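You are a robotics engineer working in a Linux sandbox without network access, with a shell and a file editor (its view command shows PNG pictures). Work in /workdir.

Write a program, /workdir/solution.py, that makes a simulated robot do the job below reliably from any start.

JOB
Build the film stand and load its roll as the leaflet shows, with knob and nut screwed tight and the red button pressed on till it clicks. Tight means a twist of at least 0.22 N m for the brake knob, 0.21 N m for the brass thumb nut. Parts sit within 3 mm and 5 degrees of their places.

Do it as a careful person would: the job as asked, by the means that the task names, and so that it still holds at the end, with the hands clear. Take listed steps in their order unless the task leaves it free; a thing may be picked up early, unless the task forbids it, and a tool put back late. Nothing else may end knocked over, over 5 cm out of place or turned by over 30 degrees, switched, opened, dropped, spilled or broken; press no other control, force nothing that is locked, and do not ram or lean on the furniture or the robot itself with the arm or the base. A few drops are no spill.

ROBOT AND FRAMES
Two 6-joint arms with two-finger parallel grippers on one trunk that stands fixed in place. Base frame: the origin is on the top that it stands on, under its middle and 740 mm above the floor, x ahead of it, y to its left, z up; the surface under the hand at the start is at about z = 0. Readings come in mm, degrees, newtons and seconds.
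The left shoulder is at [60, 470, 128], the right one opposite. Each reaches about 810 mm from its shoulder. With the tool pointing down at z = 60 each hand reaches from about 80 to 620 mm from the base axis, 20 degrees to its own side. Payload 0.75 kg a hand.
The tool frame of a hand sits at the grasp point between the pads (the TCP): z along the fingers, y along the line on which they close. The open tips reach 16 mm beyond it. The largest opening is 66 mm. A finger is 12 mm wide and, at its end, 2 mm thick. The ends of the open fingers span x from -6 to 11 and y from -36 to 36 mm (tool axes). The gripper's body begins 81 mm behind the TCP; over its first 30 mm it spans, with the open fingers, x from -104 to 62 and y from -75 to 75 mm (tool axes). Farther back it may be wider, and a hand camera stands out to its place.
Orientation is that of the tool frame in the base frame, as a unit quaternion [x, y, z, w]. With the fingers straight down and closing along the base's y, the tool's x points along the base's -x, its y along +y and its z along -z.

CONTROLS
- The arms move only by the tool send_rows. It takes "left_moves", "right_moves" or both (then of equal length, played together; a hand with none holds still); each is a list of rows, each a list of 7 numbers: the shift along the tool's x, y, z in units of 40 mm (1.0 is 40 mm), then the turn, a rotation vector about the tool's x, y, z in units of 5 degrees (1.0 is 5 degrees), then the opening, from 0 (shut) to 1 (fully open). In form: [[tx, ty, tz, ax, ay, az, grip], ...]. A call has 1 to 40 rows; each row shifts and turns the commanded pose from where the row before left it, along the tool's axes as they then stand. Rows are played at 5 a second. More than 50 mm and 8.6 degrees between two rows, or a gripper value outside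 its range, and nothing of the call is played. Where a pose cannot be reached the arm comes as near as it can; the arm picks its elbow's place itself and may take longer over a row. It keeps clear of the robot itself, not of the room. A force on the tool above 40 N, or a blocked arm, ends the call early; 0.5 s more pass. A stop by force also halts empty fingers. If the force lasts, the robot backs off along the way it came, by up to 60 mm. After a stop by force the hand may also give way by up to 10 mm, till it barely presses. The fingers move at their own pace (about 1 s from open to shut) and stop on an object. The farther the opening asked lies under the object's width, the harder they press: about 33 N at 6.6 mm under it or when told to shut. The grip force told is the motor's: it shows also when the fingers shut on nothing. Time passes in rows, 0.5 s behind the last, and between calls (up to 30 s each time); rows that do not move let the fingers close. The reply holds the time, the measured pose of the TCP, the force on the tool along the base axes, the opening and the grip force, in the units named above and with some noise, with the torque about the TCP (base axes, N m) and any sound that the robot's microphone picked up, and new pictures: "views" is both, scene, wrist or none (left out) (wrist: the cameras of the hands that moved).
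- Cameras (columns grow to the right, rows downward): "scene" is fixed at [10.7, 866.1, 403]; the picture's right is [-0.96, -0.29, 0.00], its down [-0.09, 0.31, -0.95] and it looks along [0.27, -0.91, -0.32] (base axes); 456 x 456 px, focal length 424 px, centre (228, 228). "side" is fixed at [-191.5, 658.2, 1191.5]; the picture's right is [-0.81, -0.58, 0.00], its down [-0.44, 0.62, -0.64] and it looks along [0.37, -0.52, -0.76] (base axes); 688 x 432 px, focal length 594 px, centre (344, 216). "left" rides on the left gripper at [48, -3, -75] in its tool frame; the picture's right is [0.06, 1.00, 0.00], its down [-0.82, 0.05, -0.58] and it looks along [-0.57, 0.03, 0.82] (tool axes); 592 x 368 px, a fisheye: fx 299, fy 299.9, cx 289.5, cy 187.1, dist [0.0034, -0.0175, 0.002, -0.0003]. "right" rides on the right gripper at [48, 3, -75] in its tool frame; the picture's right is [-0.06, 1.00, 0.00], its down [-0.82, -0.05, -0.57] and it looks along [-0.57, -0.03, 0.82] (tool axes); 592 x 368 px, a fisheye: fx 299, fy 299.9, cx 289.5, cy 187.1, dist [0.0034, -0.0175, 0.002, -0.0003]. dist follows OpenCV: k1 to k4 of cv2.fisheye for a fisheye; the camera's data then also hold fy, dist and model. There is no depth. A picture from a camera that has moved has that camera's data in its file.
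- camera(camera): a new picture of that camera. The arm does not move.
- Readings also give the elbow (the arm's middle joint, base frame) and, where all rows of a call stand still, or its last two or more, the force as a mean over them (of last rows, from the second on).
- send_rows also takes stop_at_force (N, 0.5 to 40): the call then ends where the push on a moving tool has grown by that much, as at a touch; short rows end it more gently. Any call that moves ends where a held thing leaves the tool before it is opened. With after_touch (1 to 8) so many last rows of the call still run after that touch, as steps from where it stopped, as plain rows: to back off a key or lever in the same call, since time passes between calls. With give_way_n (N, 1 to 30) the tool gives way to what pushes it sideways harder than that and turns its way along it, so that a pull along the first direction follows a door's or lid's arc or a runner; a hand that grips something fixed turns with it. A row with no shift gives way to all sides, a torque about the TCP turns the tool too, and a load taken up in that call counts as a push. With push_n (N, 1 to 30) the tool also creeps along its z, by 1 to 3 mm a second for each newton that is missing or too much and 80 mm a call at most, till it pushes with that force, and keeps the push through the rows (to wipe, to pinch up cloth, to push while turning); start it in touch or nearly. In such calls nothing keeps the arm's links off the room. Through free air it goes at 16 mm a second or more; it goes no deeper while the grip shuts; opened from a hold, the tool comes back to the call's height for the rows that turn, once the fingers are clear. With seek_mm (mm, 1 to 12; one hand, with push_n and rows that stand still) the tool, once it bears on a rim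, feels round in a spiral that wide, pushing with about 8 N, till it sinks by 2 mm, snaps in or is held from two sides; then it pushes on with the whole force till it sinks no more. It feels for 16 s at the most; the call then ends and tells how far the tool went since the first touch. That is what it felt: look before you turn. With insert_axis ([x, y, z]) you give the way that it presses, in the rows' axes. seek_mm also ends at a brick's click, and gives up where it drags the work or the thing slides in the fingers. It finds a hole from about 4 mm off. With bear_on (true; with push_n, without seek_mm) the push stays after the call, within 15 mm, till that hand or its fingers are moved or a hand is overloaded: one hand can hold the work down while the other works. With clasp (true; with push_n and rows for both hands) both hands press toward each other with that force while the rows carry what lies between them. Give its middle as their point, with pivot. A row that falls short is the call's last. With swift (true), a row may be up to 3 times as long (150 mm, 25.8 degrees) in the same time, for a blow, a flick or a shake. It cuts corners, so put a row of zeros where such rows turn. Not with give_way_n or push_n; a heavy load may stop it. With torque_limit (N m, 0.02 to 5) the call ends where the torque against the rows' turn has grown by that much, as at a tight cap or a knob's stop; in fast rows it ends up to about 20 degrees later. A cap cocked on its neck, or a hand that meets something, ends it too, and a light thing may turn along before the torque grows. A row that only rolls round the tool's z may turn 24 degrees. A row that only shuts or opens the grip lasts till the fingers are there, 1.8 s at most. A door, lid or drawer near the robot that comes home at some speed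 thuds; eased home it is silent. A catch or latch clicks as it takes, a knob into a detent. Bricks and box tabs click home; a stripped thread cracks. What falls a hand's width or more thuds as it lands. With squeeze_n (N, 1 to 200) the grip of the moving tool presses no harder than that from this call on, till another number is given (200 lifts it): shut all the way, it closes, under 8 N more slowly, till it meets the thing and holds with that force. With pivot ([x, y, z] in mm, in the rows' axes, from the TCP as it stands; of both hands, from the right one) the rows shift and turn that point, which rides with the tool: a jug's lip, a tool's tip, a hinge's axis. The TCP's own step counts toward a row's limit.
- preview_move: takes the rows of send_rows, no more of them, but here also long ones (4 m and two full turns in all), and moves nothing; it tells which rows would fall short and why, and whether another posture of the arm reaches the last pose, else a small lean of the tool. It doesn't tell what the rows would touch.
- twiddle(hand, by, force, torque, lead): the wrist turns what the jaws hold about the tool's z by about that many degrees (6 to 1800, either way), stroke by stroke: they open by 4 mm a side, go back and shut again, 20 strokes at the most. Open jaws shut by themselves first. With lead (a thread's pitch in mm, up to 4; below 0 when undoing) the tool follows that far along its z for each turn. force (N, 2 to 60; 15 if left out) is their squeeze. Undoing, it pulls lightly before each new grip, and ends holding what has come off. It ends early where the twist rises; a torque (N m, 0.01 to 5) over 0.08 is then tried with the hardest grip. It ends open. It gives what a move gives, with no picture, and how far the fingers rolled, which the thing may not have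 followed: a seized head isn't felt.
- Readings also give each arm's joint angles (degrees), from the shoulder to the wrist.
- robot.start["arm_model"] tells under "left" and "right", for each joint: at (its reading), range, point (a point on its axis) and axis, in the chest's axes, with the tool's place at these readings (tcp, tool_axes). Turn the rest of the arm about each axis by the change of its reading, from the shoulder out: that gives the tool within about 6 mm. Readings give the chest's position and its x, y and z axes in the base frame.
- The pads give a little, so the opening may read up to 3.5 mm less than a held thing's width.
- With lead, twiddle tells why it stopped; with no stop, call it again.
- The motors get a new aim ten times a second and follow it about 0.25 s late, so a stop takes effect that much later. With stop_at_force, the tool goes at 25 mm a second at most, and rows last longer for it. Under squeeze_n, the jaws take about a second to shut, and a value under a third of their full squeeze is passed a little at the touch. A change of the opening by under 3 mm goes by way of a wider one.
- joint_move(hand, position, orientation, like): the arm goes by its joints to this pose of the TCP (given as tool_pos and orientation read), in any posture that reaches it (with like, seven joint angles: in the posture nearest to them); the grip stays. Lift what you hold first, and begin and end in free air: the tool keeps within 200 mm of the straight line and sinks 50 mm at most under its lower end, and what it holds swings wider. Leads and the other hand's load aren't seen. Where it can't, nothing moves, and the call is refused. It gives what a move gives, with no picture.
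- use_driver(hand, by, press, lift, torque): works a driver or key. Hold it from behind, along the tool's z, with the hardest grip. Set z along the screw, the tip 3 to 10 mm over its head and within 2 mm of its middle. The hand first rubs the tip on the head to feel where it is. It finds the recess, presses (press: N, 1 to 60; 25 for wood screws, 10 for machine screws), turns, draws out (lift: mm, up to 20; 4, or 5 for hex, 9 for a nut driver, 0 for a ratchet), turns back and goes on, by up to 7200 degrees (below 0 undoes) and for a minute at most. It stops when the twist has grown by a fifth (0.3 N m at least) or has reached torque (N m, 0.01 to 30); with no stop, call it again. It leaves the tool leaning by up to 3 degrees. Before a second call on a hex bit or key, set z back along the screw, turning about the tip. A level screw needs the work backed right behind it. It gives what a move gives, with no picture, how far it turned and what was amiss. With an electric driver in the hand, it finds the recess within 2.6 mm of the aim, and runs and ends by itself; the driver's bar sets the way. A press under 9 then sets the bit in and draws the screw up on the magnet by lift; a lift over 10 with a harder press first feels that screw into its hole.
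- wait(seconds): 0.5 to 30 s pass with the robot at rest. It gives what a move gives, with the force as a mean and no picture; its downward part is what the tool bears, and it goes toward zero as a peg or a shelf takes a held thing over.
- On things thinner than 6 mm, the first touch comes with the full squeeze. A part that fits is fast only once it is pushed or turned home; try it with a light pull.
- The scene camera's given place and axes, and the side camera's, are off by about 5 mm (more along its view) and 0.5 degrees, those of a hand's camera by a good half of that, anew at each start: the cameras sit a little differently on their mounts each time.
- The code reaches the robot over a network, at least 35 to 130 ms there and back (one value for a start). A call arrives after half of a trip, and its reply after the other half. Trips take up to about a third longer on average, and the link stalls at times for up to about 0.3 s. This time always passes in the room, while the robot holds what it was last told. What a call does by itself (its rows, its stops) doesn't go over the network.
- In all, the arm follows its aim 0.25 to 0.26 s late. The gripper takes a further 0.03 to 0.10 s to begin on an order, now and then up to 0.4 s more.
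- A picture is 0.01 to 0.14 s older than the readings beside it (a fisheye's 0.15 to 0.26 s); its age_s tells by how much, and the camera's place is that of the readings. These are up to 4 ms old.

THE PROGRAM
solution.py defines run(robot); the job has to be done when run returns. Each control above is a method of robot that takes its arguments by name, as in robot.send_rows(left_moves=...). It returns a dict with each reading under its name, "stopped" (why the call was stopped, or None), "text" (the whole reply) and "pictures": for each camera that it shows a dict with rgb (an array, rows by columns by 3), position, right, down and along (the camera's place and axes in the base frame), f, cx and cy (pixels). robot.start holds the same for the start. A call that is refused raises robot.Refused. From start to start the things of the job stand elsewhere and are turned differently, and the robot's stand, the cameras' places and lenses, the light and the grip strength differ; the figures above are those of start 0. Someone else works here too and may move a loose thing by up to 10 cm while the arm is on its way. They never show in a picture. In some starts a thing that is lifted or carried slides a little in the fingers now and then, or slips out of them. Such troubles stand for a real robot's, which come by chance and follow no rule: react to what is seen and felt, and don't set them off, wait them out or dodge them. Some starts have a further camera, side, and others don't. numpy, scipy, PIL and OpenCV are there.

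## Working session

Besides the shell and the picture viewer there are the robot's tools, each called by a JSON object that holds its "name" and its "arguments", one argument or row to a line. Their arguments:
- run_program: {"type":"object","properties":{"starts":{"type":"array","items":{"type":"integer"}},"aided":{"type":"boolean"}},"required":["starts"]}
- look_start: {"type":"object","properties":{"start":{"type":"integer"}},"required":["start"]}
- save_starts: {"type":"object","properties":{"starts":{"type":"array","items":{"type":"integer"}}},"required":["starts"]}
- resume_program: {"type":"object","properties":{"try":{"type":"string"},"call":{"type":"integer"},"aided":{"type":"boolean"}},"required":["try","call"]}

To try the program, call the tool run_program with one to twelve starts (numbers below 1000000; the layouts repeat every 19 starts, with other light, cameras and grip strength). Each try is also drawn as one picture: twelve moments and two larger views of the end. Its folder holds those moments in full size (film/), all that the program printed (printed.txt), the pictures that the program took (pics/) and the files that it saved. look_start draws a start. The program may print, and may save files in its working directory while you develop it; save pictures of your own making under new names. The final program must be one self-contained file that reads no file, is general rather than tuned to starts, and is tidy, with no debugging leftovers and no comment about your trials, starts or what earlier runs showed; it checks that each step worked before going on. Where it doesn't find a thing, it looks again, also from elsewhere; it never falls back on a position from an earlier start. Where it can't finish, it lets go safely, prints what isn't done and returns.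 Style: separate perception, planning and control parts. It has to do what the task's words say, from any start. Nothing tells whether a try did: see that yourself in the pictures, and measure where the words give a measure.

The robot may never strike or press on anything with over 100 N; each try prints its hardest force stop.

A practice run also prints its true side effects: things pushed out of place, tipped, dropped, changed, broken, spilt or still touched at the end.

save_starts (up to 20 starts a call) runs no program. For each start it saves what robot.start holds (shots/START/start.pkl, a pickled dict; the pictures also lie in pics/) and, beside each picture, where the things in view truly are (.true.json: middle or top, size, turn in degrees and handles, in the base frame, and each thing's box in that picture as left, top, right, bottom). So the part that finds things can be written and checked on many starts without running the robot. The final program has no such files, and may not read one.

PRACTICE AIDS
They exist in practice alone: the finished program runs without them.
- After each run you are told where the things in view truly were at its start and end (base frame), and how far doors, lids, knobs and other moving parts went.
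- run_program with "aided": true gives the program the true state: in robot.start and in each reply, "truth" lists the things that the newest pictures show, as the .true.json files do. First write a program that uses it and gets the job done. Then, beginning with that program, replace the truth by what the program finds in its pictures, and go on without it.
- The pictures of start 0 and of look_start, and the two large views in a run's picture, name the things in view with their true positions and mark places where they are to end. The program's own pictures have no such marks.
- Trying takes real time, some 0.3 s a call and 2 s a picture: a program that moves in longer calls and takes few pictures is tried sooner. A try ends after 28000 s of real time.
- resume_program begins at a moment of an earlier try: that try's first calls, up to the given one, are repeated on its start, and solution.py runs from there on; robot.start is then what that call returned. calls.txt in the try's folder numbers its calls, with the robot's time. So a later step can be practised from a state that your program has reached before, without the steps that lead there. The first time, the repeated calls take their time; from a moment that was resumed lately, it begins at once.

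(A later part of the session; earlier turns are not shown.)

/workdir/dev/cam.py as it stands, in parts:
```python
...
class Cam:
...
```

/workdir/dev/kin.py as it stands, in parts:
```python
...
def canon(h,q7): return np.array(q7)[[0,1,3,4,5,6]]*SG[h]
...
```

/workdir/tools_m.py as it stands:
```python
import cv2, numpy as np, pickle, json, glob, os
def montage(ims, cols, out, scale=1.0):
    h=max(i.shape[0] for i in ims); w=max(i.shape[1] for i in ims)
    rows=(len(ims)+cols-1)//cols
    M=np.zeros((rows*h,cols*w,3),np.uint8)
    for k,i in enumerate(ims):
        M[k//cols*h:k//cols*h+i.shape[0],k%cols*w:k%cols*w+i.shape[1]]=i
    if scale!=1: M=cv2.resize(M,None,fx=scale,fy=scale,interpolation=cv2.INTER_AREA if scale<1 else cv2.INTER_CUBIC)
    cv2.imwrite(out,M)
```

View /workdir/tmp/a.png

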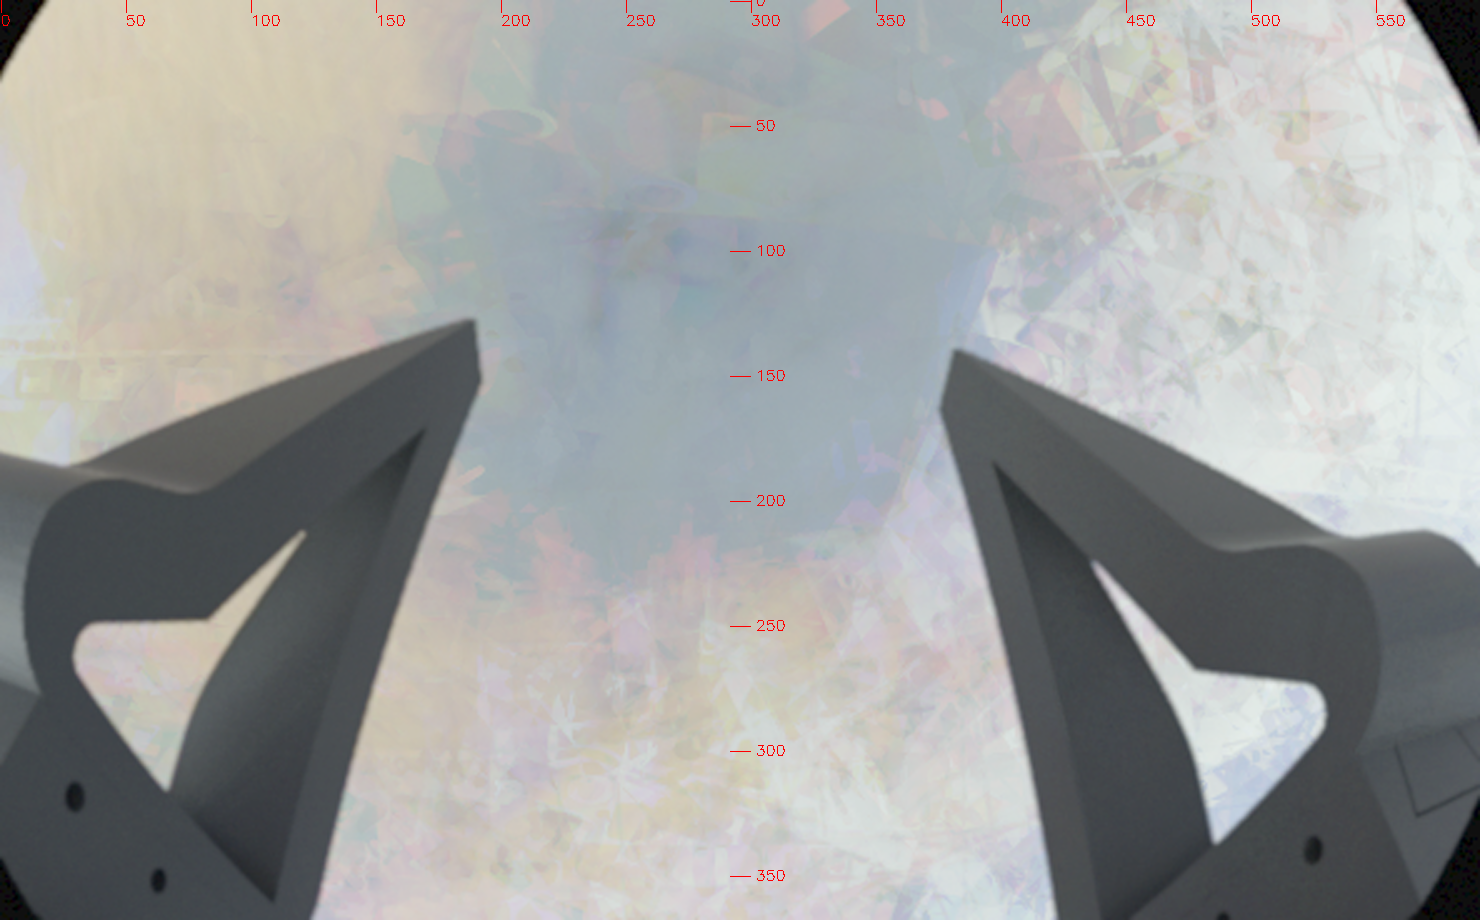

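```bash
cd /workdir; cat > dev/fit0.py <<'E'
import sys; sys.path[:0]=['dev','.']
from cam import *; from kin import *; from tools_m import *
def load(run):
    log=pickle.load(open(f'runs/{run}/log.pkl','rb'));w=None;out=[]
    for n,kw,r in log:
        if 'clock' in r: w=r
        if n=='camera': out.append(dict(h=kw['camera'],read=w,pic=r['pictures'][kw['camera']],truth=r.get('truth')))
    return log,out
def profiles(img,u,n,W):
    s=np.arange(-W-1,W+2,dtype=np.float32);t=np.stack([-n[:,1],n[:,0]],1);acc=0
    for k in (-1.2,0,1.2):
        m=(u[:,None]+n[:,None]*s[None,:,None]+k*t[:,None]).astype(np.float32)
        acc=acc+cv2.remap(img,m[...,0],m[...,1],cv2.INTER_LINEAR,borderMode=cv2.BORDER_REPLICATE)
    acc=acc/3
    return (acc[:,2:]-acc[:,:-2])/2
def peaks(S,thr):
    W=(S.shape[1]-1)//2
    a,b,c=S[:,:-2],S[:,1:-1],S[:,2:]
    ok=(b>=a)&(b>c)&(b>thr)
    off=np.arange(-W+1,W)+0.5*(a-c)/np.minimum(a-2*b+c,-1e-9)
    return np.where(ok,off,0),np.where(ok,b,0)
def seg(a,b,n):
    a=np.array(a,float);b=np.array(b,float);t=(np.arange(n)+.5)/n
    return a+t[:,None]*(b-a),np.tile((b-a)/np.linalg.norm(b-a),(n,1))
E
cat > tmp/fing.py <<'E'
import sys; sys.path[:0]=['dev','.']
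from fit0 import *
from scipy.optimize import least_squares
# finger model from all start pictures and the opening series
MOUNT={'left':(np.array([48,-3,-75.]),np.array([[0.06,1,0],[-0.82,0.05,-0.58],[-0.57,0.03,0.82]]).T),'right':None}
obs=[]
def toolcam(read,pic,h):
    c=Cam(pic);p=np.array(read[h+'_tool_pos']);R=Rot.from_quat(read[h+'_orientation']).as_matrix()
    return R.T@(c.p-p),R.T@c.R
acc={'left':[],'right':[]}
for s in range(19):
    d=pickle.load(open(f'shots/{s}/start.pkl','rb'))
    for h in acc:
        acc[h].append(toolcam(d,d['pictures'][h],h)); obs.append(((s,h),h,66.,d['pictures'][h]))
np.set_printoptions(precision=4,suppress=True)
for h in acc:
    print(h,np.mean([a[0] for a in acc[h]],0),np.std([a[0] for a in acc[h]],0)); rv=np.array([Rot.from_matrix(a[1]).as_rotvec() for a in acc[h]]);print(Rot.from_rotvec(rv.mean(0)).as_matrix().T,np.degrees(rv.std(0)))
print({(round(o[3]['f'],1),o[3]['cx'],o[3]['cy'],tuple(o[3]['dist'])) for o in obs})
ims=[o[3]['rgb'][95:195,150:430,::-1] for o in obs]
montage([(255*(i/255.)**0.6).astype(np.uint8) for i in ims[:24]],6,'tmp/a.png',1.1)
E
python3 tmp/fing.py
```

```text
left [ 47.8758  -2.9975 -74.8355] [0.6523 0.8207 0.1539]
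[[ 0.0601  0.9982  0.0002]
 [-0.8167  0.0493 -0.575 ]
 [-0.5739  0.0344  0.8182]] [0.0612 0.0591 0.0671]
right [ 47.5019   2.8308 -74.5275] [0.1682 0.1178 0.2154]
[[-0.0601  0.9982  0.0005]
 [-0.8168 -0.0489 -0.5749]
 [-0.5738 -0.035   0.8182]] [0.06   0.0687 0.0581]
{(299.0, 289.5, 187.1, (np.float64(0.0034), np.float64(-0.0175), np.float64(0.002), np.float64(-0.0003)))}
```

View /workdir/tmp/a.png

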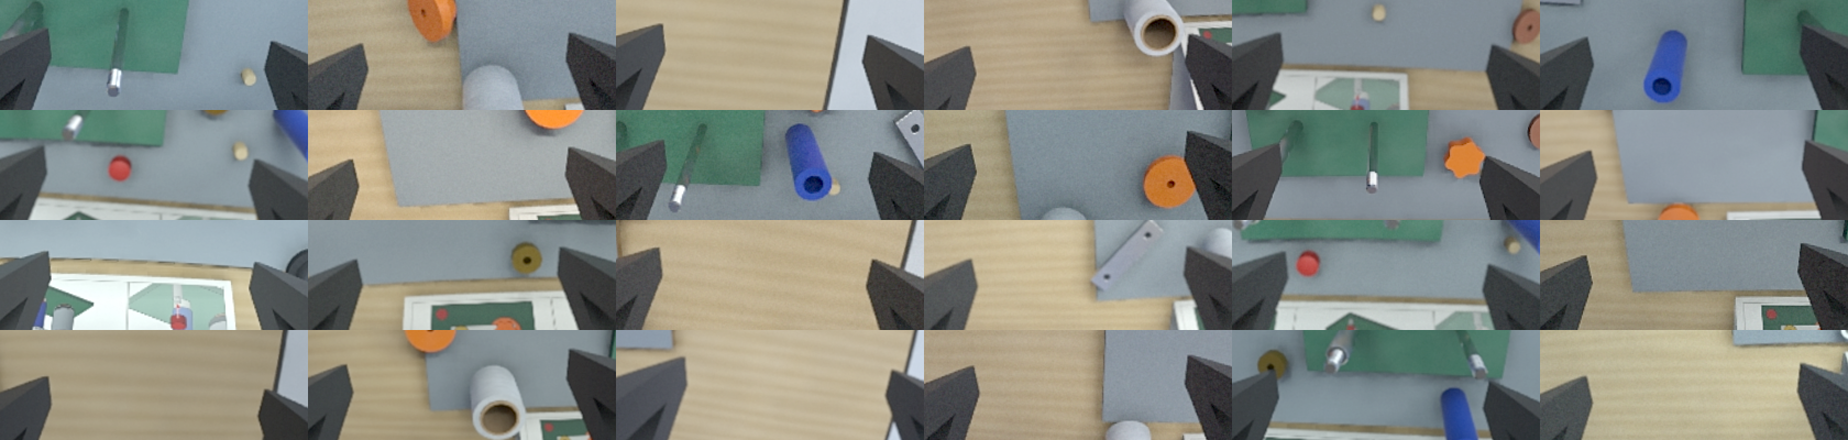

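```bash
cd /workdir; cat > tmp/fing2.py <<'E'
import sys; sys.path[:0]=['dev','.']
from fit0 import *
from scipy.optimize import least_squares
np.set_printoptions(precision=2,suppress=True,linewidth=150)
MP={'left':np.array([47.6,-2.9,-74.7]),'right':np.array([47.6,2.9,-74.7])}
MR={'left':Rot.from_matrix(np.array([[0.0601,0.9982,0.0],[-0.8167,0.0491,-0.575],[-0.5739,0.0346,0.8182]]).T).as_matrix(),
 'right':Rot.from_matrix(np.array([[-0.0601,0.9982,0.0],[-0.8167,-0.0491,-0.575],[-0.5739,-0.0346,0.8182]]).T).as_matrix()}
obs=[]
for s in range(19):
    d=pickle.load(open(f'shots/{s}/start.pkl','rb'))
    for h in MP: obs.append(((s,h),h,66.,d['pictures'][h]['rgb']))
for s in (3,6):
    _,o=load(f'005_start{s}')
    for x in o[:5]+o[31:36]: obs.append(((s,x['h']),x['h'],x['read'][x['h']+'_width'],x['pic']['rgb']))
lens=Cam(d['pictures']['left'])
def tri(ul,ur):
    f=lambda x:np.concatenate([lens.pix((x*[1,s,1]+[0,s*33,0]-MP['left'])@MR['left'])-u for s,u in ((-1,ul),(1,ur))])
    return least_squares(f,[5,0,0]).x
print(tri((189,127.5),(382,139)),tri((192,152),(376,163)),tri((170,170),(397,183)),tri((30,318),(525,340)),tri((83,247),(478,267)))
keys=sorted({o[0] for o in obs});ki={k:i for i,k in enumerate(keys)}
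# geometry: A,B (inner tip corners), C inner back, A2 outer tip, D outer back
G0=np.array([[7,0,15],[-3,0,15],[-22,1,-50],[7,2,15],[18,28,-35.]])
imgs=[cv2.GaussianBlur(np.log(o[3].astype(np.float32).mean(2)+15),(0,0),0.7) for o in obs]
def pts(G,w):
    P=[];T=[];S=[]
    for s in (-1,1):
        g=G*[1,s,1]+[0,s*w/2,0]
        for (a,b),n,lo,hi in (((g[3],g[4]),14,0.03,0.6),((g[1],g[0]),5,0.15,0.85),((g[2],g[1]),20,0.15,0.97)):
            p,t=seg(a+(b-a)*lo,a+(b-a)*hi,n);P.append(p);T.append(t*s)
    return np.vstack(P),np.vstack(T)
def proj(P,h,m): return lens.pix((P-MP[h]-m[:3])@(Rot.from_rotvec(m[3:],degrees=True).as_matrix()@MR[h]))
M=np.zeros((len(keys),6));G=G0.copy()
# coarse
for k in keys:
    i=[j for j,o in enumerate(obs) if o[0]==k][0];o=obs[i];P,T=pts(G,66);best=(-1e9,0)
    gx=cv2.Sobel(cv2.GaussianBlur(imgs[i],(0,0),2),cv2.CV_32F,1,0);gy=cv2.Sobel(cv2.GaussianBlur(imgs[i],(0,0),2),cv2.CV_32F,0,1)
    for dx in np.arange(-7,7.1,1):
      for dy in np.arange(-7,7.1,1):
        for dz in np.arange(-7,7.1,1.4):
            Q=P-MP[o[1]]-[dx,dy,dz];u=lens.pix(Q@MR[o[1]]);t=lens.pix((Q+T)@MR[o[1]])-u;t/=np.linalg.norm(t,axis=1)[:,None]
            x=np.clip(u[:,0].round().astype(int),0,591);y=np.clip(u[:,1].round().astype(int),0,367)
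            sc=(gx[y,x]*t[:,1]-gy[y,x]*t[:,0]).sum()
            if sc>best[0]: best=(sc,(dx,dy,dz))
    M[ki[k],:3]=best[1]
for it,W in enumerate((12,8,5,3,3)):
    D=[]
    for o,im in zip(obs,imgs):
        P,T=pts(G,o[2]);m=M[ki[o[0]]];u=proj(P,o[1],m);t=proj(P+T,o[1],m)-u;t/=np.linalg.norm(t,axis=1)[:,None];n=np.stack([t[:,1],-t[:,0]],1)
        off,st=peaks(profiles(im,u,n,W),0.05);j=st.argmax(1);ar=np.arange(len(u));ok=(st[ar,j]>0)&(u[:,1]<362)
        if o[2]<10: ok[14:39]=False;ok[53:]=False
        D.append((u+n*off[ar,j][:,None],n,ok))
    def res(x):
        g=x[:15].reshape(5,3);m=x[15:].reshape(-1,6);r=[]
        for o,(q,n,ok) in zip(obs,D): r.append(((proj(pts(g,o[2])[0],o[1],m[ki[o[0]]])-q)*n).sum(1)[ok]/0.5)
        return np.concatenate(r+[(m/[3,3,3,.3,.3,.3]).ravel(),(g-G0).ravel()/np.array([[5,5,5],[5,5,5],[10,10,.1],[5,5,1],[10,10,.1]]).ravel(),[(g[3,2]-g[0,2])*5,(g[1,2]-g[0,2])*1]])
    sol=least_squares(res,np.r_[G.ravel(),M.ravel()],loss='soft_l1',max_nfev=6);G=sol.x[:15].reshape(5,3);M=sol.x[15:].reshape(-1,6)
    print(W,np.median(abs(sol.fun))*.5,G.ravel())
print(M.std(0),M.mean(0));print(M[:14])
pickle.dump((G,dict(zip(keys,M))),open('tmp/fing.pkl','wb'))
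E
time python3 tmp/fing2.py
```

```text
[-42.08  39.19 122.61] [-66.46  41.15 128.82] [-58.69  45.02  89.09] [-67.03  90.69 -34.58] [-50.93  64.75   5.51]
12 0.7308230362985407 [  7.    -2.53  15.9   -3.49  -1.39  16.16 -21.52   3.33 -50.04   7.52   2.13  15.21  16.68  27.59 -35.42]
8 0.2814611582319058 [  7.18  -0.99  18.71  -4.9    0.51  24.97 -30.     7.25 -49.96   7.16   2.7   15.81  17.01  26.7  -35.18]
5 0.14033799637111283 [  8.12  -0.22  20.17  -4.24  -0.06  21.87 -30.     7.2  -49.96   7.14   2.59  15.99  16.96  26.42 -35.03]
3 0.11489983207174437 [  8.2   -0.31  20.71  -4.31  -0.02  21.73 -30.11   7.26 -49.97   7.15   2.58  16.07  17.    26.31 -35.03]
3 0.10309367612572215 [  8.24  -0.2   21.03  -4.21  -0.05  21.6  -30.19   7.31 -49.98   7.15   2.52  16.2   17.07  26.12 -35.02]
[2.15 1.48 2.75 0.26 0.14 0.24] [-2.71 -0.43  4.89 -0.08 -0.11 -0.05]
[[-5.16 -1.94  9.58 -0.23 -0.11 -0.05]
 [-0.44 -0.61  2.9   0.42 -0.28  0.04]
 [-2.91  1.11  0.86 -0.37 -0.11 -0.08]
 [-3.3  -0.37  8.54  0.15  0.16  0.03]
 [-1.86 -0.09  5.42 -0.07 -0.04 -0.01]
 [-4.42 -0.1   5.76  0.21 -0.23  0.22]
 [-0.58  0.78  5.67 -0.21 -0.1  -0.63]
 [-1.32 -0.6   7.78 -0.45 -0.2  -0.19]
 [-2.41  0.66  3.99  0.1  -0.    0.  ]
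 [-6.   -0.62  5.98 -0.06 -0.04  0.18]
 [-0.41  0.64  2.54 -0.18 -0.02 -0.4 ]
 [-3.12 -1.4   5.79  0.25 -0.1  -0.27]
 [-1.4  -0.19  2.2  -0.61  0.03 -0.1 ]
 [-1.54  1.68  0.55  0.19 -0.14  0.32]]
real	0m40.835s
user	0m44.045s
sys	0m0.307s
```

```bash
cd /workdir; cat >> dev/fit0.py <<'E'
MP={'left':np.array([47.6,-2.9,-74.7]),'right':np.array([47.6,2.9,-74.7])}
MR={'left':Rot.from_matrix(np.array([[0.0601,0.9982,0.0],[-0.8167,0.0491,-0.575],[-0.5739,0.0346,0.8182]]).T).as_matrix(),
 'right':Rot.from_matrix(np.array([[-0.0601,0.9982,0.0],[-0.8167,-0.0491,-0.575],[-0.5739,-0.0346,0.8182]]).T).as_matrix()}
_G,_M=pickle.load(open('tmp/fing.pkl','rb'));_m=np.mean(list(_M.values()),0);_m[3:]=0
FG=_G-_m[:3];FM={k:v-_m for k,v in _M.items()}
def mount(s,h):
    m=FM[(s,h)];return MP[h]+m[:3],Rot.from_rotvec(m[3:],degrees=True).as_matrix()@MR[h]
def fmask(lens,mp,mr,w):
    M=np.zeros((368,592),np.uint8)
    for s in (-1,1):
        V=np.array([[-34,9,-72],FG[1],FG[0],FG[3],[18.5,22.5,-32],[24,45,-36]])*[1,s,1]+[0,s*w/2,0]
        P=np.vstack([np.linspace(a,b,6) for a,b in zip(V[:-1],V[1:])]);u=lens.pix((P-mp)@mr)
        u=np.vstack([u,[296+s*400,u[-1,1]],[296+s*400,500],[u[0,0],500]])
        cv2.fillPoly(M,[u.round().astype(np.int32)],1)
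    yy,xx=np.mgrid[:368,:592];M[np.hypot(xx-289.5,yy-187.1)>322]=1
    return cv2.dilate(M,np.ones((7,7),np.uint8))>0
E
cat > tmp/stand.py <<'E'
import sys; sys.path[:0]=['dev','.']
from fit0 import *
np.set_printoptions(precision=2,suppress=True,linewidth=170)
def model(cp,zp=24.,hx=60,hy=95):
    P=[];T=[];K=[]
    def rect(c,hx,hy,zt,zb,k,step):
        C=np.array([[1,1],[-1,1],[-1,-1],[1,-1],[1,1]])*[hx,hy]+c
        for a,b in zip(C[:-1],C[1:]):
            out=np.array([b[1]-a[1],a[0]-b[0]]);z=zb if (cp[:2]-a)@out>0 else zt
            p,t=seg([*a,z],[*b,z],int(np.linalg.norm(b-a)/step));P.append(p);T.append(t);K.append(np.full(len(p),k))
    rect([0,0],hx,hy,zp,12,0,4);rect([-20,0],150,330,12,12,1,8)
    return np.vstack(P),np.vstack(T),np.concatenate(K)
def channels(rgb,grey):
    f=cv2.GaussianBlur(rgb.astype(np.float32),(0,0),0.7)/grey
    return np.dstack([f[...,1]-(f[...,0]+f[...,2])/2-0.5*(f[...,0]-f[...,2]),f[...,2]-f[...,0]]).astype(np.float32)
def fit(pic,c0,mask,zp=24.,init=None):
    cam=Cam(pic);p=cam.p-c0;R=cam.R
    if init: p,R=init
    g=np.mgrid[-160:121:10,-320:321:10].reshape(2,-1).T;g=g[(abs(g[:,0])>80)|(abs(g[:,1])>115)]
    u=cam.pix((np.c_[g,np.full(len(g),12)]-p)@R).round().astype(int);ok=(u>=0).all(1)&(u<[592,368]).all(1);u=u[ok];u=u[~mask[u[:,1],u[:,0]]]
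    grey=np.median(pic['rgb'][u[:,1],u[:,0]],0);ch=channels(pic['rgb'],grey)
    p0,R0=p.copy(),R.copy()
    for W,sg in ((40,20),(25,10),(12,5),(6,2),(4,1),(3,.7)):
        P,T,K=model(p,zp);C=(P-p)@R;u=cam.pix(C);t=cam.pix(C+T@R)-u;t/=np.linalg.norm(t,axis=1)[:,None];n=np.stack([t[:,1],-t[:,0]],1)
        ui=u.round().astype(int);ok=(ui>=3).all(1)&(ui<[589,365]).all(1)&(C[:,2]>0);ok[ok]=~mask[ui[ok,1],ui[ok,0]]
        P,K,C,u,n=P[ok],K[ok],C[ok],u[ok],n[ok]
        pr=profiles(ch,u,n,W);S=np.where(K[:,None]==0,pr[...,0]/0.12,pr[...,1]/0.12)
        off,st=peaks(S,0.25);st=np.minimum(st,1)
        q=(u[:,None]+n[:,None]*off[...,None]).round().astype(int);st[mask[np.clip(q[...,1],0,367),np.clip(q[...,0],0,591)]]=0
        J=np.stack([((cam.pix(C-e)-u)*n).sum(1) for e in np.eye(3)]+[((cam.pix(C-np.cross(e*np.pi/1800,C))-u)*n).sum(1)*10 for e in np.eye(3)],1)
        x=np.zeros(6);pri=np.diag(1/np.array([10,10,10,4,4,4.])**2)*(sg**2*4)
        e0=np.r_[R.T@(p-p0),Rot.from_matrix(R0.T@R).as_rotvec(degrees=True)]
        for it in range(12):
            d=J@x;w=st*np.exp(-0.5*((off-d[:,None])/sg)**2);ws=w.sum(1);m=(w*off).sum(1)/np.maximum(ws,1e-9);wt=ws/(ws+0.15)
            H=(J*wt[:,None]).T@J+pri;x=np.linalg.solve(H,(J*wt[:,None]).T@m-pri@e0)
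        p=p+R@x[:3];R=R@Rot.from_rotvec(x[3:],degrees=True).as_matrix()
    r=m-J@x;good=wt>0.4
    return p,R,dict(n=len(u),good=good.mean(),rms=np.sqrt(np.mean(r[good]**2)),P=P[good],K=K[good],q=(u+n*m[:,None])[good],nn=n[good],sd=np.sqrt(np.diag(np.linalg.inv(H)))*.5)
if __name__=='__main__':
  for s,c0 in ((3,[353,0,0]),(6,[303,0,0])):
    _,obs=load(f'005_start{s}');ims=[];out=[]
    for o in obs[:62]:
        h=o['h'];mp,mr=mount(s,h);cam=Cam(o['pic']);mask=fmask(cam,mp,mr,o['read'][h+'_width'])
        p,R,info=fit(o['pic'],np.array(c0),mask);o['fit']=(p+c0,R,info)
        im=o['pic']['rgb'][...,::-1].copy();im[mask]//=2
        for q in cam.pix((model(p)[0]-p)@R): cv2.circle(im,tuple(int(v) for v in np.clip(q,-9,999)),1,(0,255,255),-1)
        ims.append(im);out.append(o)
        if s==3: print(h[0],canon(h,o['read'][h+'_joint angles']).round(),info['n'],round(info['good'],2),round(info['rms'],2),p+c0-cam.p,Rot.from_matrix(R@cam.R.T).as_rotvec(degrees=True))
    pickle.dump(out,open(f'tmp/poses{s}.pkl','wb'));montage(ims[1:62:7],3,f'tmp/a{s}.png')
E
python3 tmp/stand.py
```

```text
l [-60.  27.  47.  -0. 107.  -6.] 265 0.91 0.24 [-11.1   -2.32  -1.63] [-2.09 -1.77  1.26]
l [-60.  27.  47.   0. 107.  -5.] 234 0.93 0.25 [-10.82  -2.36  -1.58] [-2.1  -1.73  1.25]
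l [-60.  27.  47.  -0. 107.  -6.] 220 0.92 0.24 [-11.26  -2.    -1.84] [-2.17 -1.8   1.21]
l [-60.  27.  47.  -0. 107.  -6.] 191 0.92 0.25 [-11.36  -2.04  -1.81] [-2.18 -1.83  1.22]
l [-60.  27.  47.  -0. 107.  -6.] 277 0.92 0.24 [-10.72  -2.3   -1.48] [-2.12 -1.72  1.26]
l [-64.   9.  86.   5.  78. -38.] 265 0.84 0.42 [-11.51  -2.4   -1.77] [-2.54 -1.54  1.05]
l [-63.  -2.  90. -13.  73. -68.] 318 0.8 0.35 [-10.85  -2.3    0.38] [-2.28 -0.96  1.47]
l [-66.  29.  53.   7.  95. -55.] 242 0.8 0.33 [-13.08  -3.52  -0.81] [-2.42 -1.72  0.93]
l [-65.  30.  52.   4. 105. -61.] 208 0.84 0.39 [-13.29  -4.08  -1.54] [-2.11 -1.9   0.93]
l [-38.  -7. 104. -28.  77. -25.] 281 0.9 0.58 [-16.1    4.63  -7.6 ] [-1.86 -2.93  2.08]
l [-46. -11. 111. -29.  71.  -6.] 253 0.83 0.34 [-12.5   -3.55  -6.03] [-1.3  -2.28  2.04]
l [-47.  -9.  99.  -9.  68.   8.] 295 0.9 0.45 [-9.47  4.35  0.6 ] [-2.13 -1.55  1.51]
l [-52.  -6. 101.  -2.  76.  13.] 282 0.83 0.37 [-9.68  7.38 -3.06] [-2.51 -2.07  0.97]
l [-59.  -3.  97.  -4.  78.  19.] 282 0.84 0.54 [-10.69   2.8   -3.42] [-2.47 -1.87  1.31]
l [-59.  10.  76.   1.  93.  40.] 248 0.94 0.25 [-6.78  0.89 -0.55] [-2.33 -1.41  1.28]
l [-47.   5.  79.  -8.  84.  43.] 287 0.94 0.36 [-3.36  3.23 -0.66] [-2.21 -0.95  1.52]
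l [-38.  14.  66. -16.  92.  56.] 290 0.87 0.59 [ 1.14  4.   -6.08] [-2.16 -0.24  1.84]
l [-49.  18.  57.  -8. 101.  56.] 274 0.93 0.48 [-0.69  1.76 -2.71] [-2.23 -0.52  1.67]
l [-55.  14.  66.   7.  90.  54.] 299 0.95 0.38 [-1.41  0.41 -0.11] [-2.45 -0.7   0.95]
l [-45.  19.  66.  -0.  97.  40.] 282 0.92 0.45 [-0.23  3.55 -3.73] [-2.25 -0.67  1.29]
l [-62.  37.  40.   9.  98.  34.] 206 0.91 0.16 [-4.77 -1.59  0.06] [-2.39 -0.94  0.88]
l [-67.  36.  37.   8. 116.  41.] 239 0.92 0.17 [-7.1  -2.18 -1.1 ] [-2.26 -1.46  0.96]
l [-58.  38.  37.   1. 109.  10.] 249 0.94 0.17 [-6.33 -1.68 -0.82] [-2.1  -1.23  1.19]
l [-48.  20.  68.  -0.  91.   4.] 246 0.95 0.21 [-5.6   1.68 -0.9 ] [-2.09 -1.46  1.16]
l [-45. -26. 130. -32.  49.  64.] 292 0.74 0.44 [-8.28 11.32 -5.68] [-2.16 -1.85  1.99]
l [-79.  10.  80.  29.  66.  96.] 224 0.9 0.29 [-12.46  -5.84   3.34] [-2.59 -0.73 -0.06]
l [-59.  25.  62.  13.  85.  83.] 235 0.92 0.31 [ 0.12 -5.13  0.56] [-2.09 -0.27  0.55]
l [-60.   2.  92.   7.  61. 128.] 238 0.91 0.13 [-4.29 -4.53  5.69] [-2.42 -0.58  0.8 ]
l [-41.  -0.  92. -16.  58. 132.] 262 0.86 0.57 [ 2.55 -4.53  0.64] [-1.93 -0.04  1.32]
l [-52.  -1.  99. -13.  48. 164.] 257 0.93 0.17 [-2.89 -2.3   6.32] [-2.14 -0.49  1.45]
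l [-58.  36.  42.  -7.  91. 169.] 238 0.97 0.24 [-1.58 -5.9   3.5 ] [-2.01 -0.23  1.45]
r [ 60.  26.  48.   0. 107.   5.] 256 0.9 0.22 [-1.71 -3.9  -0.51] [-1.1  -0.03 -1.75]
r [ 60.  26.  48.   0. 107.   5.] 229 0.92 0.22 [-2.01 -3.9  -0.72] [-1.09 -0.08 -1.75]
r [ 60.  26.  48.   0. 107.   5.] 206 0.96 0.23 [-2.48 -4.08 -1.01] [-1.06 -0.16 -1.74]
r [ 60.  26.  48.  -0. 107.   5.] 179 0.98 0.23 [-2.97 -4.37 -1.27] [-1.02 -0.26 -1.71]
r [ 60.  26.  48.   0. 107.   5.] 278 0.92 0.27 [-1.55 -4.06 -0.39] [-1.07  0.   -1.72]
r [  44.    0.   98.   11.   57. -101.] 278 0.79 0.34 [ 7.41 -7.77 -5.5 ] [-1.33  2.58 -0.82]
r [ 53.   0.  98.   1.  60. -85.] 266 0.89 0.38 [ 5.21 -8.51 -2.18] [-1.37  1.51 -1.17]
r [ 42.   2.  96.  21.  67. -58.] 281 0.79 0.35 [  1.32 -11.41  -3.02] [-0.91  1.77 -0.42]
r [ 30.  -7.  98.  28.  76. -66.] 302 0.8 0.31 [  0.63 -14.31  -4.46] [-0.71  2.04 -0.19]
r [ 31. -12. 117.  37.  62. -74.] 288 0.78 0.41 [ -0.9  -16.31  -3.96] [-0.51  1.93  0.3 ]
r [ 46.  10.  78.   9.  82. -31.] 276 0.91 0.42 [ 2.98 -9.66 -1.64] [-0.84  1.51 -0.94]
r [53.  6. 86.  2. 79. -8.] 254 0.85 0.42 [ 0.39 -9.71 -1.4 ] [-0.72  0.65 -1.06]
r [ 59. -18. 103.   3.  74.   0.] 296 0.76 0.58 [ -3.66 -13.45 -12.63] [-0.   -0.61 -0.43]
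r [ 63.   1.  95. -12.  64.  26.] 264 0.87 0.52 [-1.81 -6.91 -4.8 ] [-0.09 -0.41 -1.23]
r [ 69. -12. 113. -22.  60.  54.] 248 0.82 0.6 [  0.5  -10.31 -10.68] [ 0.64 -1.31 -1.06]
r [70.  8. 76.  6. 91. 88.] 270 0.89 0.44 [ 0.   -2.65 -3.53] [-0.93 -0.83 -1.37]
r [58.  7. 84. 22. 82. 82.] 232 0.86 0.35 [-3.51 -1.63 -4.48] [-1.22 -0.57 -0.93]
r [63. 22. 55. -6. 99. 45.] 257 0.97 0.38 [-2.85 -2.42 -1.65] [-0.61 -0.58 -1.84]
r [ 61.  33.  36.   0. 113.  58.] 232 0.94 0.29 [-1.68 -2.67 -0.59] [-0.9  -0.44 -1.71]
r [ 61.  34.  33.  -4. 111.  42.] 264 0.98 0.27 [-2.18 -2.74 -1.01] [-0.7  -0.28 -1.94]
r [ 67.  30.  48.   2. 108.  20.] 257 0.87 0.31 [-3.71 -3.13 -2.22] [-1.15 -0.82 -1.74]
r [ 60.  28.  58. -15.  90. -12.] 216 0.91 0.18 [ 2.18 -4.47  0.16] [-0.67  0.42 -1.76]
r [43. -3. 96. 29. 79.  4.] 258 0.82 0.34 [-5.23 -2.08 -2.66] [-1.23  0.49 -0.49]
r [53.  3. 95. 31. 62. 39.] 251 0.84 0.33 [-4.22 -1.94 -4.03] [-0.66  0.35 -0.39]
r [ 79. -19. 109. -28.  81.  -7.] 317 0.77 0.54 [  1.64 -14.29  -4.85] [ 0.21 -0.48 -1.78]
r [ 47.  17.  64.  -0.  94. -93.] 245 0.76 0.42 [ 9.14 -6.6  -8.49] [-1.64  2.46 -1.72]
r [ 59.  42.  30.  15. 100.  90.] 256 0.92 0.19 [-0.31 -0.36 -2.41] [-1.34 -0.26 -1.49]
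r [ 74.  35.  40.  -2. 109. 104.] 241 0.92 0.34 [-1.78 -1.87 -5.17] [-0.94 -1.68 -1.59]
r [ 76.  35.  47.  -6.  91. 115.] 246 0.85 0.39 [ 0.21 -0.88 -5.  ] [-0.8  -1.43 -1.73]
r [ 56.  13.  84.  11.  46. 132.] 216 1.0 0.23 [ 3.83  1.06 -2.49] [-0.95  0.75 -1.  ]
r [ 51.   6.  93.  18.  50. 128.] 220 0.97 0.21 [ 4.1   1.36 -2.66] [-1.15  0.91 -0.83]
```

View /workdir/tmp/a3.png

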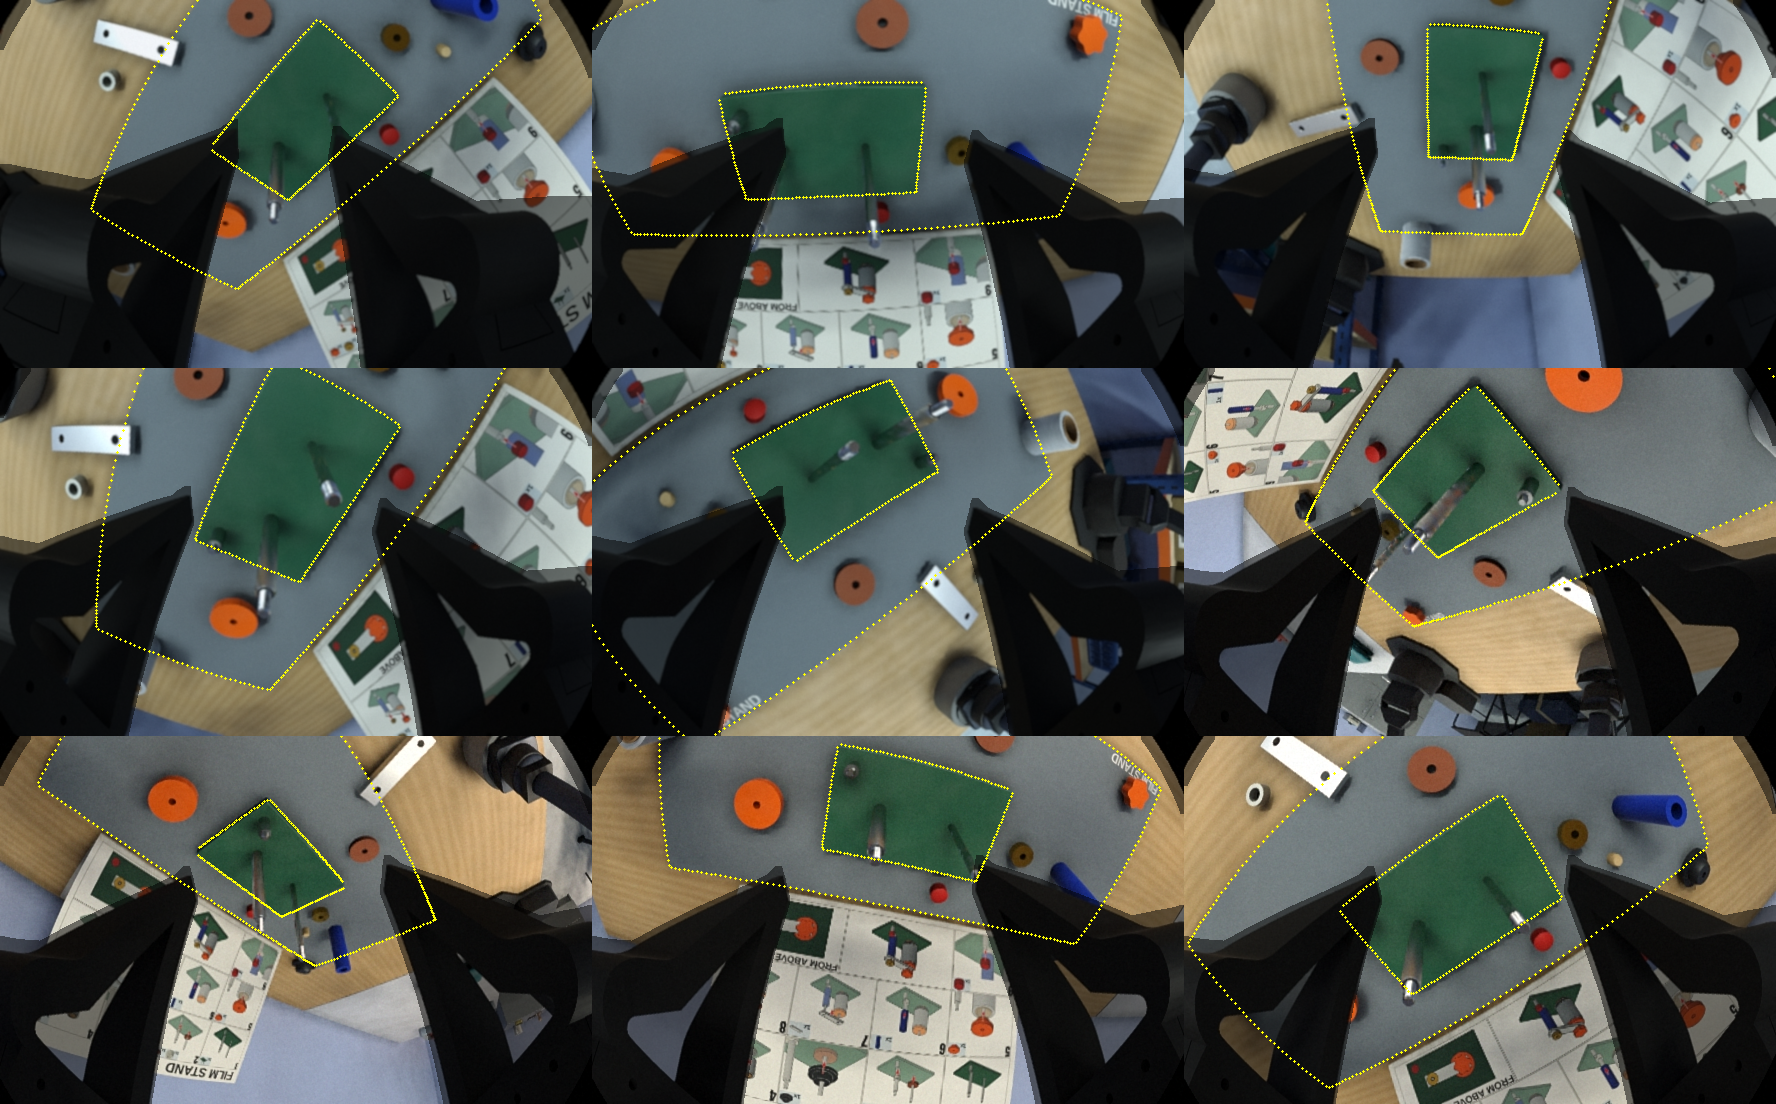

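```bash
cd /workdir; cat > tmp/ba.py <<'E'
import sys; sys.path[:0]=['dev','.','tmp']
from fit0 import *
np.set_printoptions(precision=3,suppress=True,linewidth=170)
obs=[]
for s,c0 in ((3,[353,0,0]),(6,[303,0,0])):
    for o in pickle.load(open(f'tmp/poses{s}.pkl','rb')): o['c0']=np.array(c0);o['s']=s;obs.append(o)
names='zp hx_top hy_top hx_bot hy_bot bx0 cx cy f biasP biasB k1'.split()
def res(o,x,g):
    p,R,I=o['fit'];p=p-o['c0']+x[:3];R=R@Rot.from_rotvec(x[3:],degrees=True).as_matrix()
    P=I['P'].copy();top=(I['K']==0)&(P[:,2]>13);bot=(I['K']==0)&~top
    P[top,2]+=g[0];P[top,:2]*=[1+g[1]/60,1+g[2]/95];P[bot,:2]*=[1+g[3]/60,1+g[4]/95];P[I['K']==1,0]+=g[5]
    c=Cam(o['pic']);c.c=c.c+g[6:8];c.f=c.f+g[8];c.k=c.k+[g[11]*.01,0,0,0]
    return ((c.pix((P-p)@R)-I['q'])*I['nn']).sum(1)+np.where(I['K']==0,g[9],g[10])
def solve(obs,free):
    g=np.zeros(12);X=np.zeros((len(obs),6))
    for it in range(4):
        H=np.eye(len(free))*1e-3;b=np.zeros(len(free));st=[];rr=[]
        for o,x in zip(obs,X):
            r=res(o,x,g);w=1/np.sqrt(1+(r/.4)**2);rr.append(r)
            A=np.stack([(res(o,x+e*.01,g)-r)*100 for e in np.eye(6)],1)*w[:,None];B=np.stack([(res(o,x,g+np.eye(12)[k]*.01)-r)*100 for k in free],1)*w[:,None];r=r*w
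            Ai=np.linalg.pinv(A);Bp=B-A@(Ai@B);H+=Bp.T@Bp;b+=Bp.T@r;st.append((Ai,B,r))
        dg=-np.linalg.solve(H,b);g[free]+=dg
        for x,(Ai,B,r) in zip(X,st): x-=Ai@(r+B@dg)
    print({names[k]:round(float(g[k]),2) for k in free},np.concatenate(rr).std())
solve(obs,[0]);solve(obs,[0,1,2,3,4,5]);solve(obs,[0,1,2,3,4,5,6,7,8,9,10,11])
for s in (3,6):
    for h in MP: solve([o for o in obs if o['s']==s and o['h']==h],[0,1,2,3,4,5,6,7,8,9,10])
E
python3 tmp/ba.py
```

```text
{'zp': -0.35} 0.3583857037834622
{'zp': 1.22, 'hx_top': -0.3, 'hy_top': -0.19, 'hx_bot': -1.1, 'hy_bot': -2.23, 'bx0': 0.09} 0.30800036860329405
{'zp': 1.64, 'hx_top': 0.34, 'hy_top': 0.41, 'hx_bot': -0.29, 'hy_bot': -1.18, 'bx0': 0.16, 'cx': 0.73, 'cy': -1.2, 'f': 2.4, 'biasP': 0.77, 'biasB': 0.15, 'k1': -0.5} 0.29413545472322805
{'zp': 2.5, 'hx_top': 0.3, 'hy_top': 0.32, 'hx_bot': -0.34, 'hy_bot': -1.91, 'bx0': 0.57, 'cx': -0.01, 'cy': -0.36, 'f': 0.4, 'biasP': 0.96, 'biasB': 0.17} 0.29566965771624815
{'zp': 1.14, 'hx_top': 0.42, 'hy_top': 0.72, 'hx_bot': -0.16, 'hy_bot': -0.22, 'bx0': -0.54, 'cx': 0.16, 'cy': -0.18, 'f': 0.54, 'biasP': 0.53, 'biasB': -0.19} 0.3014685278038452
{'zp': 1.35, 'hx_top': 0.02, 'hy_top': 0.11, 'hx_bot': -0.46, 'hy_bot': -1.59, 'bx0': 0.54, 'cx': 0.66, 'cy': -1.18, 'f': 0.44, 'biasP': 0.4, 'biasB': 0.18} 0.2853604235782747
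{'zp': 1.09, 'hx_top': 0.52, 'hy_top': 0.68, 'hx_bot': -0.19, 'hy_bot': -1.85, 'bx0': -0.29, 'cx': 0.06, 'cy': -0.73, 'f': -0.19, 'biasP': 0.64, 'biasB': -0.2} 0.29325277585272097
```

```bash
cd /workdir; python3 - <<'E'
from tools_m import *
fs=sorted(f for f in glob.glob('runs/004_start6/pics/*.png') if '000_' not in f)
g=lambda i:(255*np.clip(i/200.,0,1)**0.7).astype(np.uint8)
I=[cv2.rotate(cv2.imread(f),cv2.ROTATE_180) for f in fs]
f2=sorted(f for f in glob.glob('runs/005_start3/pics/*.png') if '000_' not in f)
J=[cv2.rotate(cv2.imread(f),cv2.ROTATE_180) for f in f2]
z=lambda im,x,y:cv2.resize(g(im[y:y+110,x:x+110]),None,fx=4,fy=4,interpolation=cv2.INTER_CUBIC)
montage([z(I[4],110,220),z(I[4],210,0),z(I[4],320,30),z(I[8],250,160),z(I[8],250,230),z(I[0],250,220),z(I[0],330,120),z(J[8],350,240),z(J[8],20,250),z(J[8],480,200),z(J[36],150,240),z(J[50],400,240)],4,'tmp/a.png')
E
```

```text
(no output)
```

View /workdir/tmp/a.png

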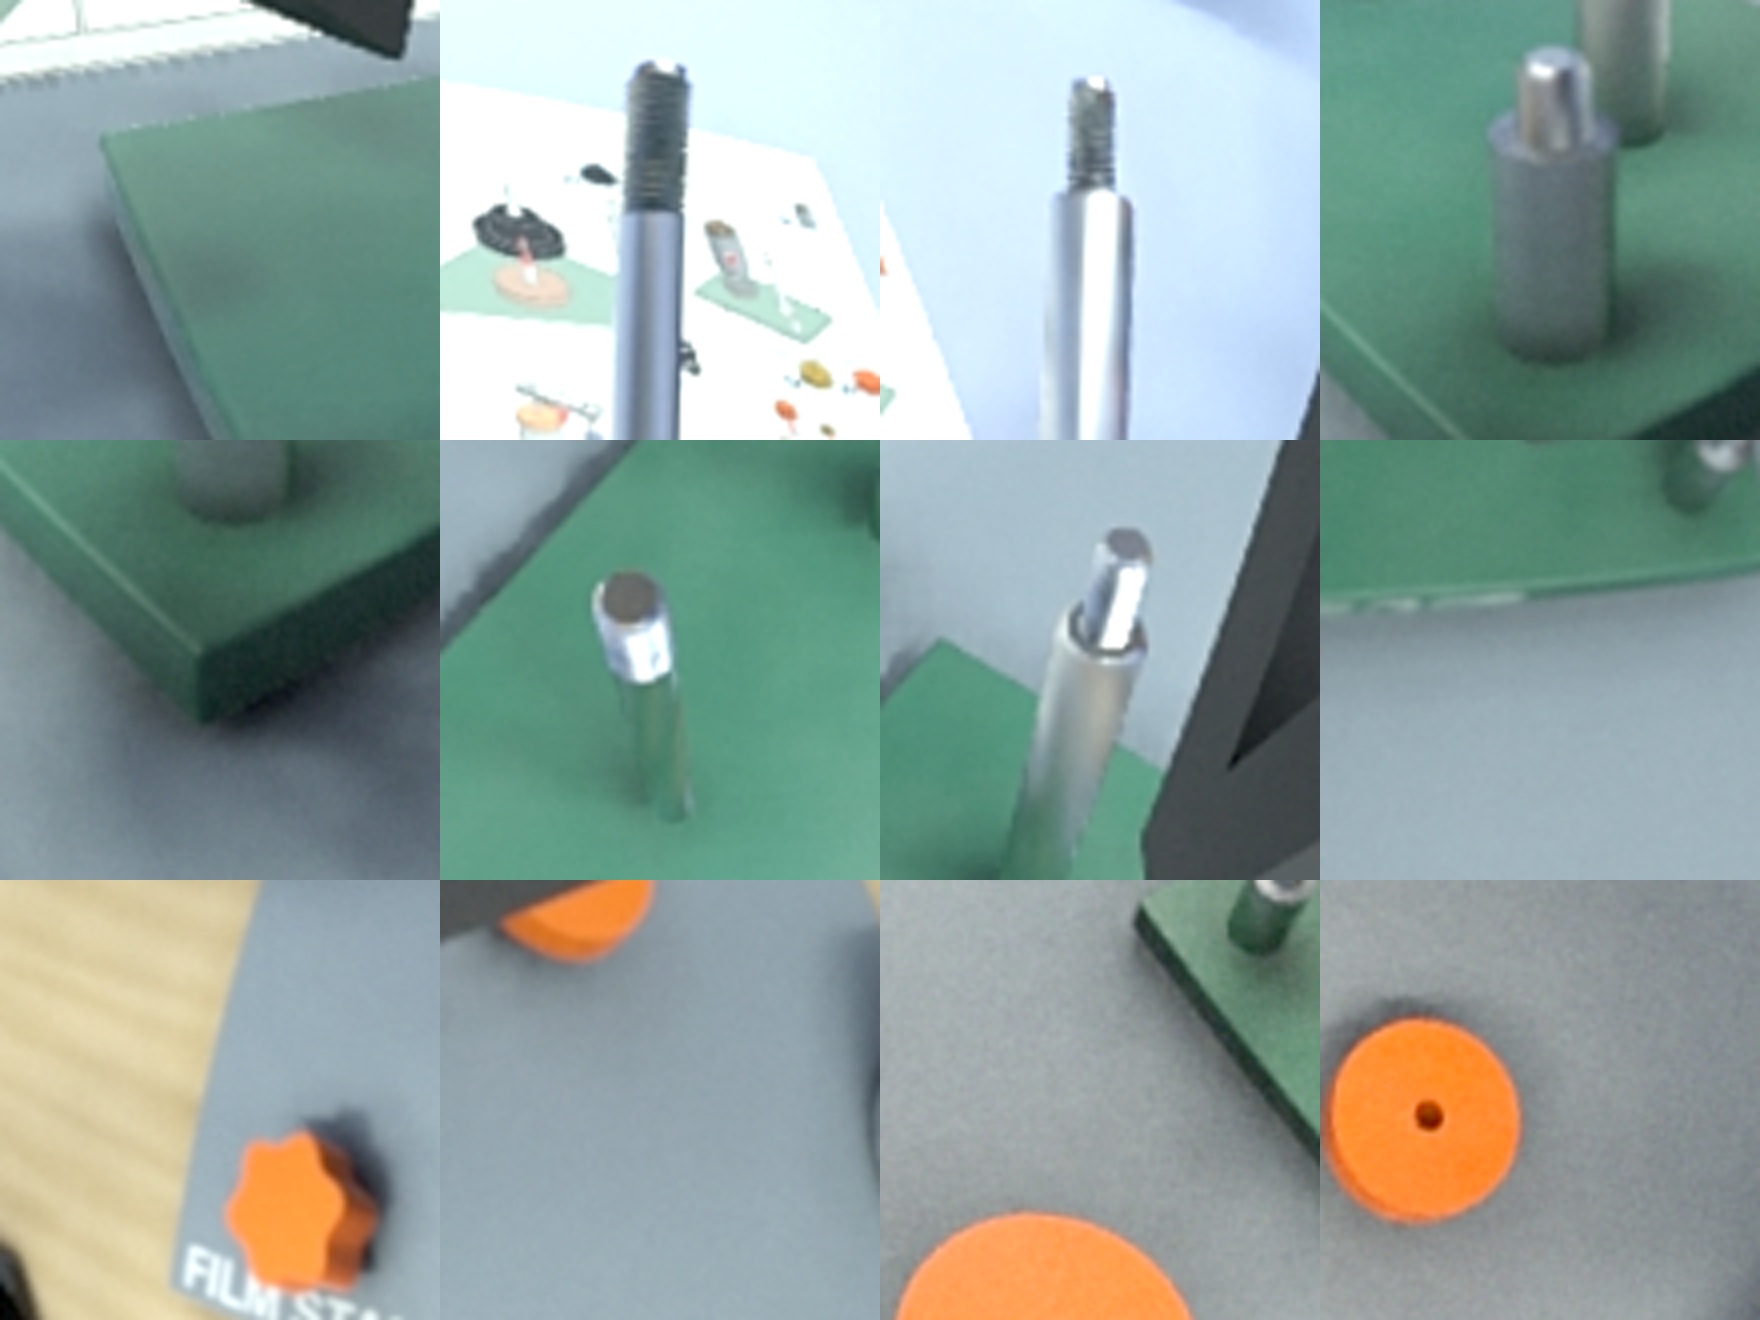

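```bash
cd /workdir; cat >> tmp/ba.py <<'E'
E
sed -i 's/^solve(obs,\[0\]).*$/for o in obs:\n    I=o["fit"][2];k=~((I["K"]==0)\&(I["P"][:,2]<13))\n    for n in ("P","K","q","nn"): I[n]=I[n][k]\nsolve(obs,[0]);solve(obs,[0,9,10]);solve(obs,[0,1,2,5]);solve(obs,[0,1,2,5,6,7,8,9,10])/; s/\[0,1,2,3,4,5,6,7,8,9,10\])/[0,1,2,5,6,7,8,10])/' tmp/ba.py; python3 tmp/ba.py
```

```text
{'zp': 0.61} 0.2559683236501839
{'zp': 2.06, 'biasP': 0.46, 'biasB': 0.0} 0.23832299316136127
{'zp': 2.77, 'hx_top': -0.64, 'hy_top': -0.73, 'bx0': 0.65} 0.22568585728545046
{'zp': 3.17, 'hx_top': -0.33, 'hy_top': -0.43, 'bx0': 0.69, 'cx': 0.44, 'cy': 0.12, 'f': 0.22, 'biasP': 0.44, 'biasB': 0.14} 0.22372692561364887
{'zp': 3.75, 'hx_top': -1.01, 'hy_top': -1.32, 'bx0': 1.05, 'cx': -0.43, 'cy': 0.83, 'f': -0.03, 'biasB': 0.21} 0.22318587366894707
{'zp': 2.17, 'hx_top': -0.44, 'hy_top': -0.36, 'bx0': 0.18, 'cx': 0.35, 'cy': 0.54, 'f': 0.4, 'biasB': -0.04} 0.20018721739969436
{'zp': 3.15, 'hx_top': -0.83, 'hy_top': -0.99, 'bx0': 0.93, 'cx': -0.2, 'cy': 0.0, 'f': 0.19, 'biasB': 0.17} 0.22968101363927124
{'zp': 1.91, 'hx_top': -0.44, 'hy_top': -0.48, 'bx0': 0.35, 'cx': 0.5, 'cy': -0.36, 'f': 0.02, 'biasB': 0.02} 0.22879941548540447
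```

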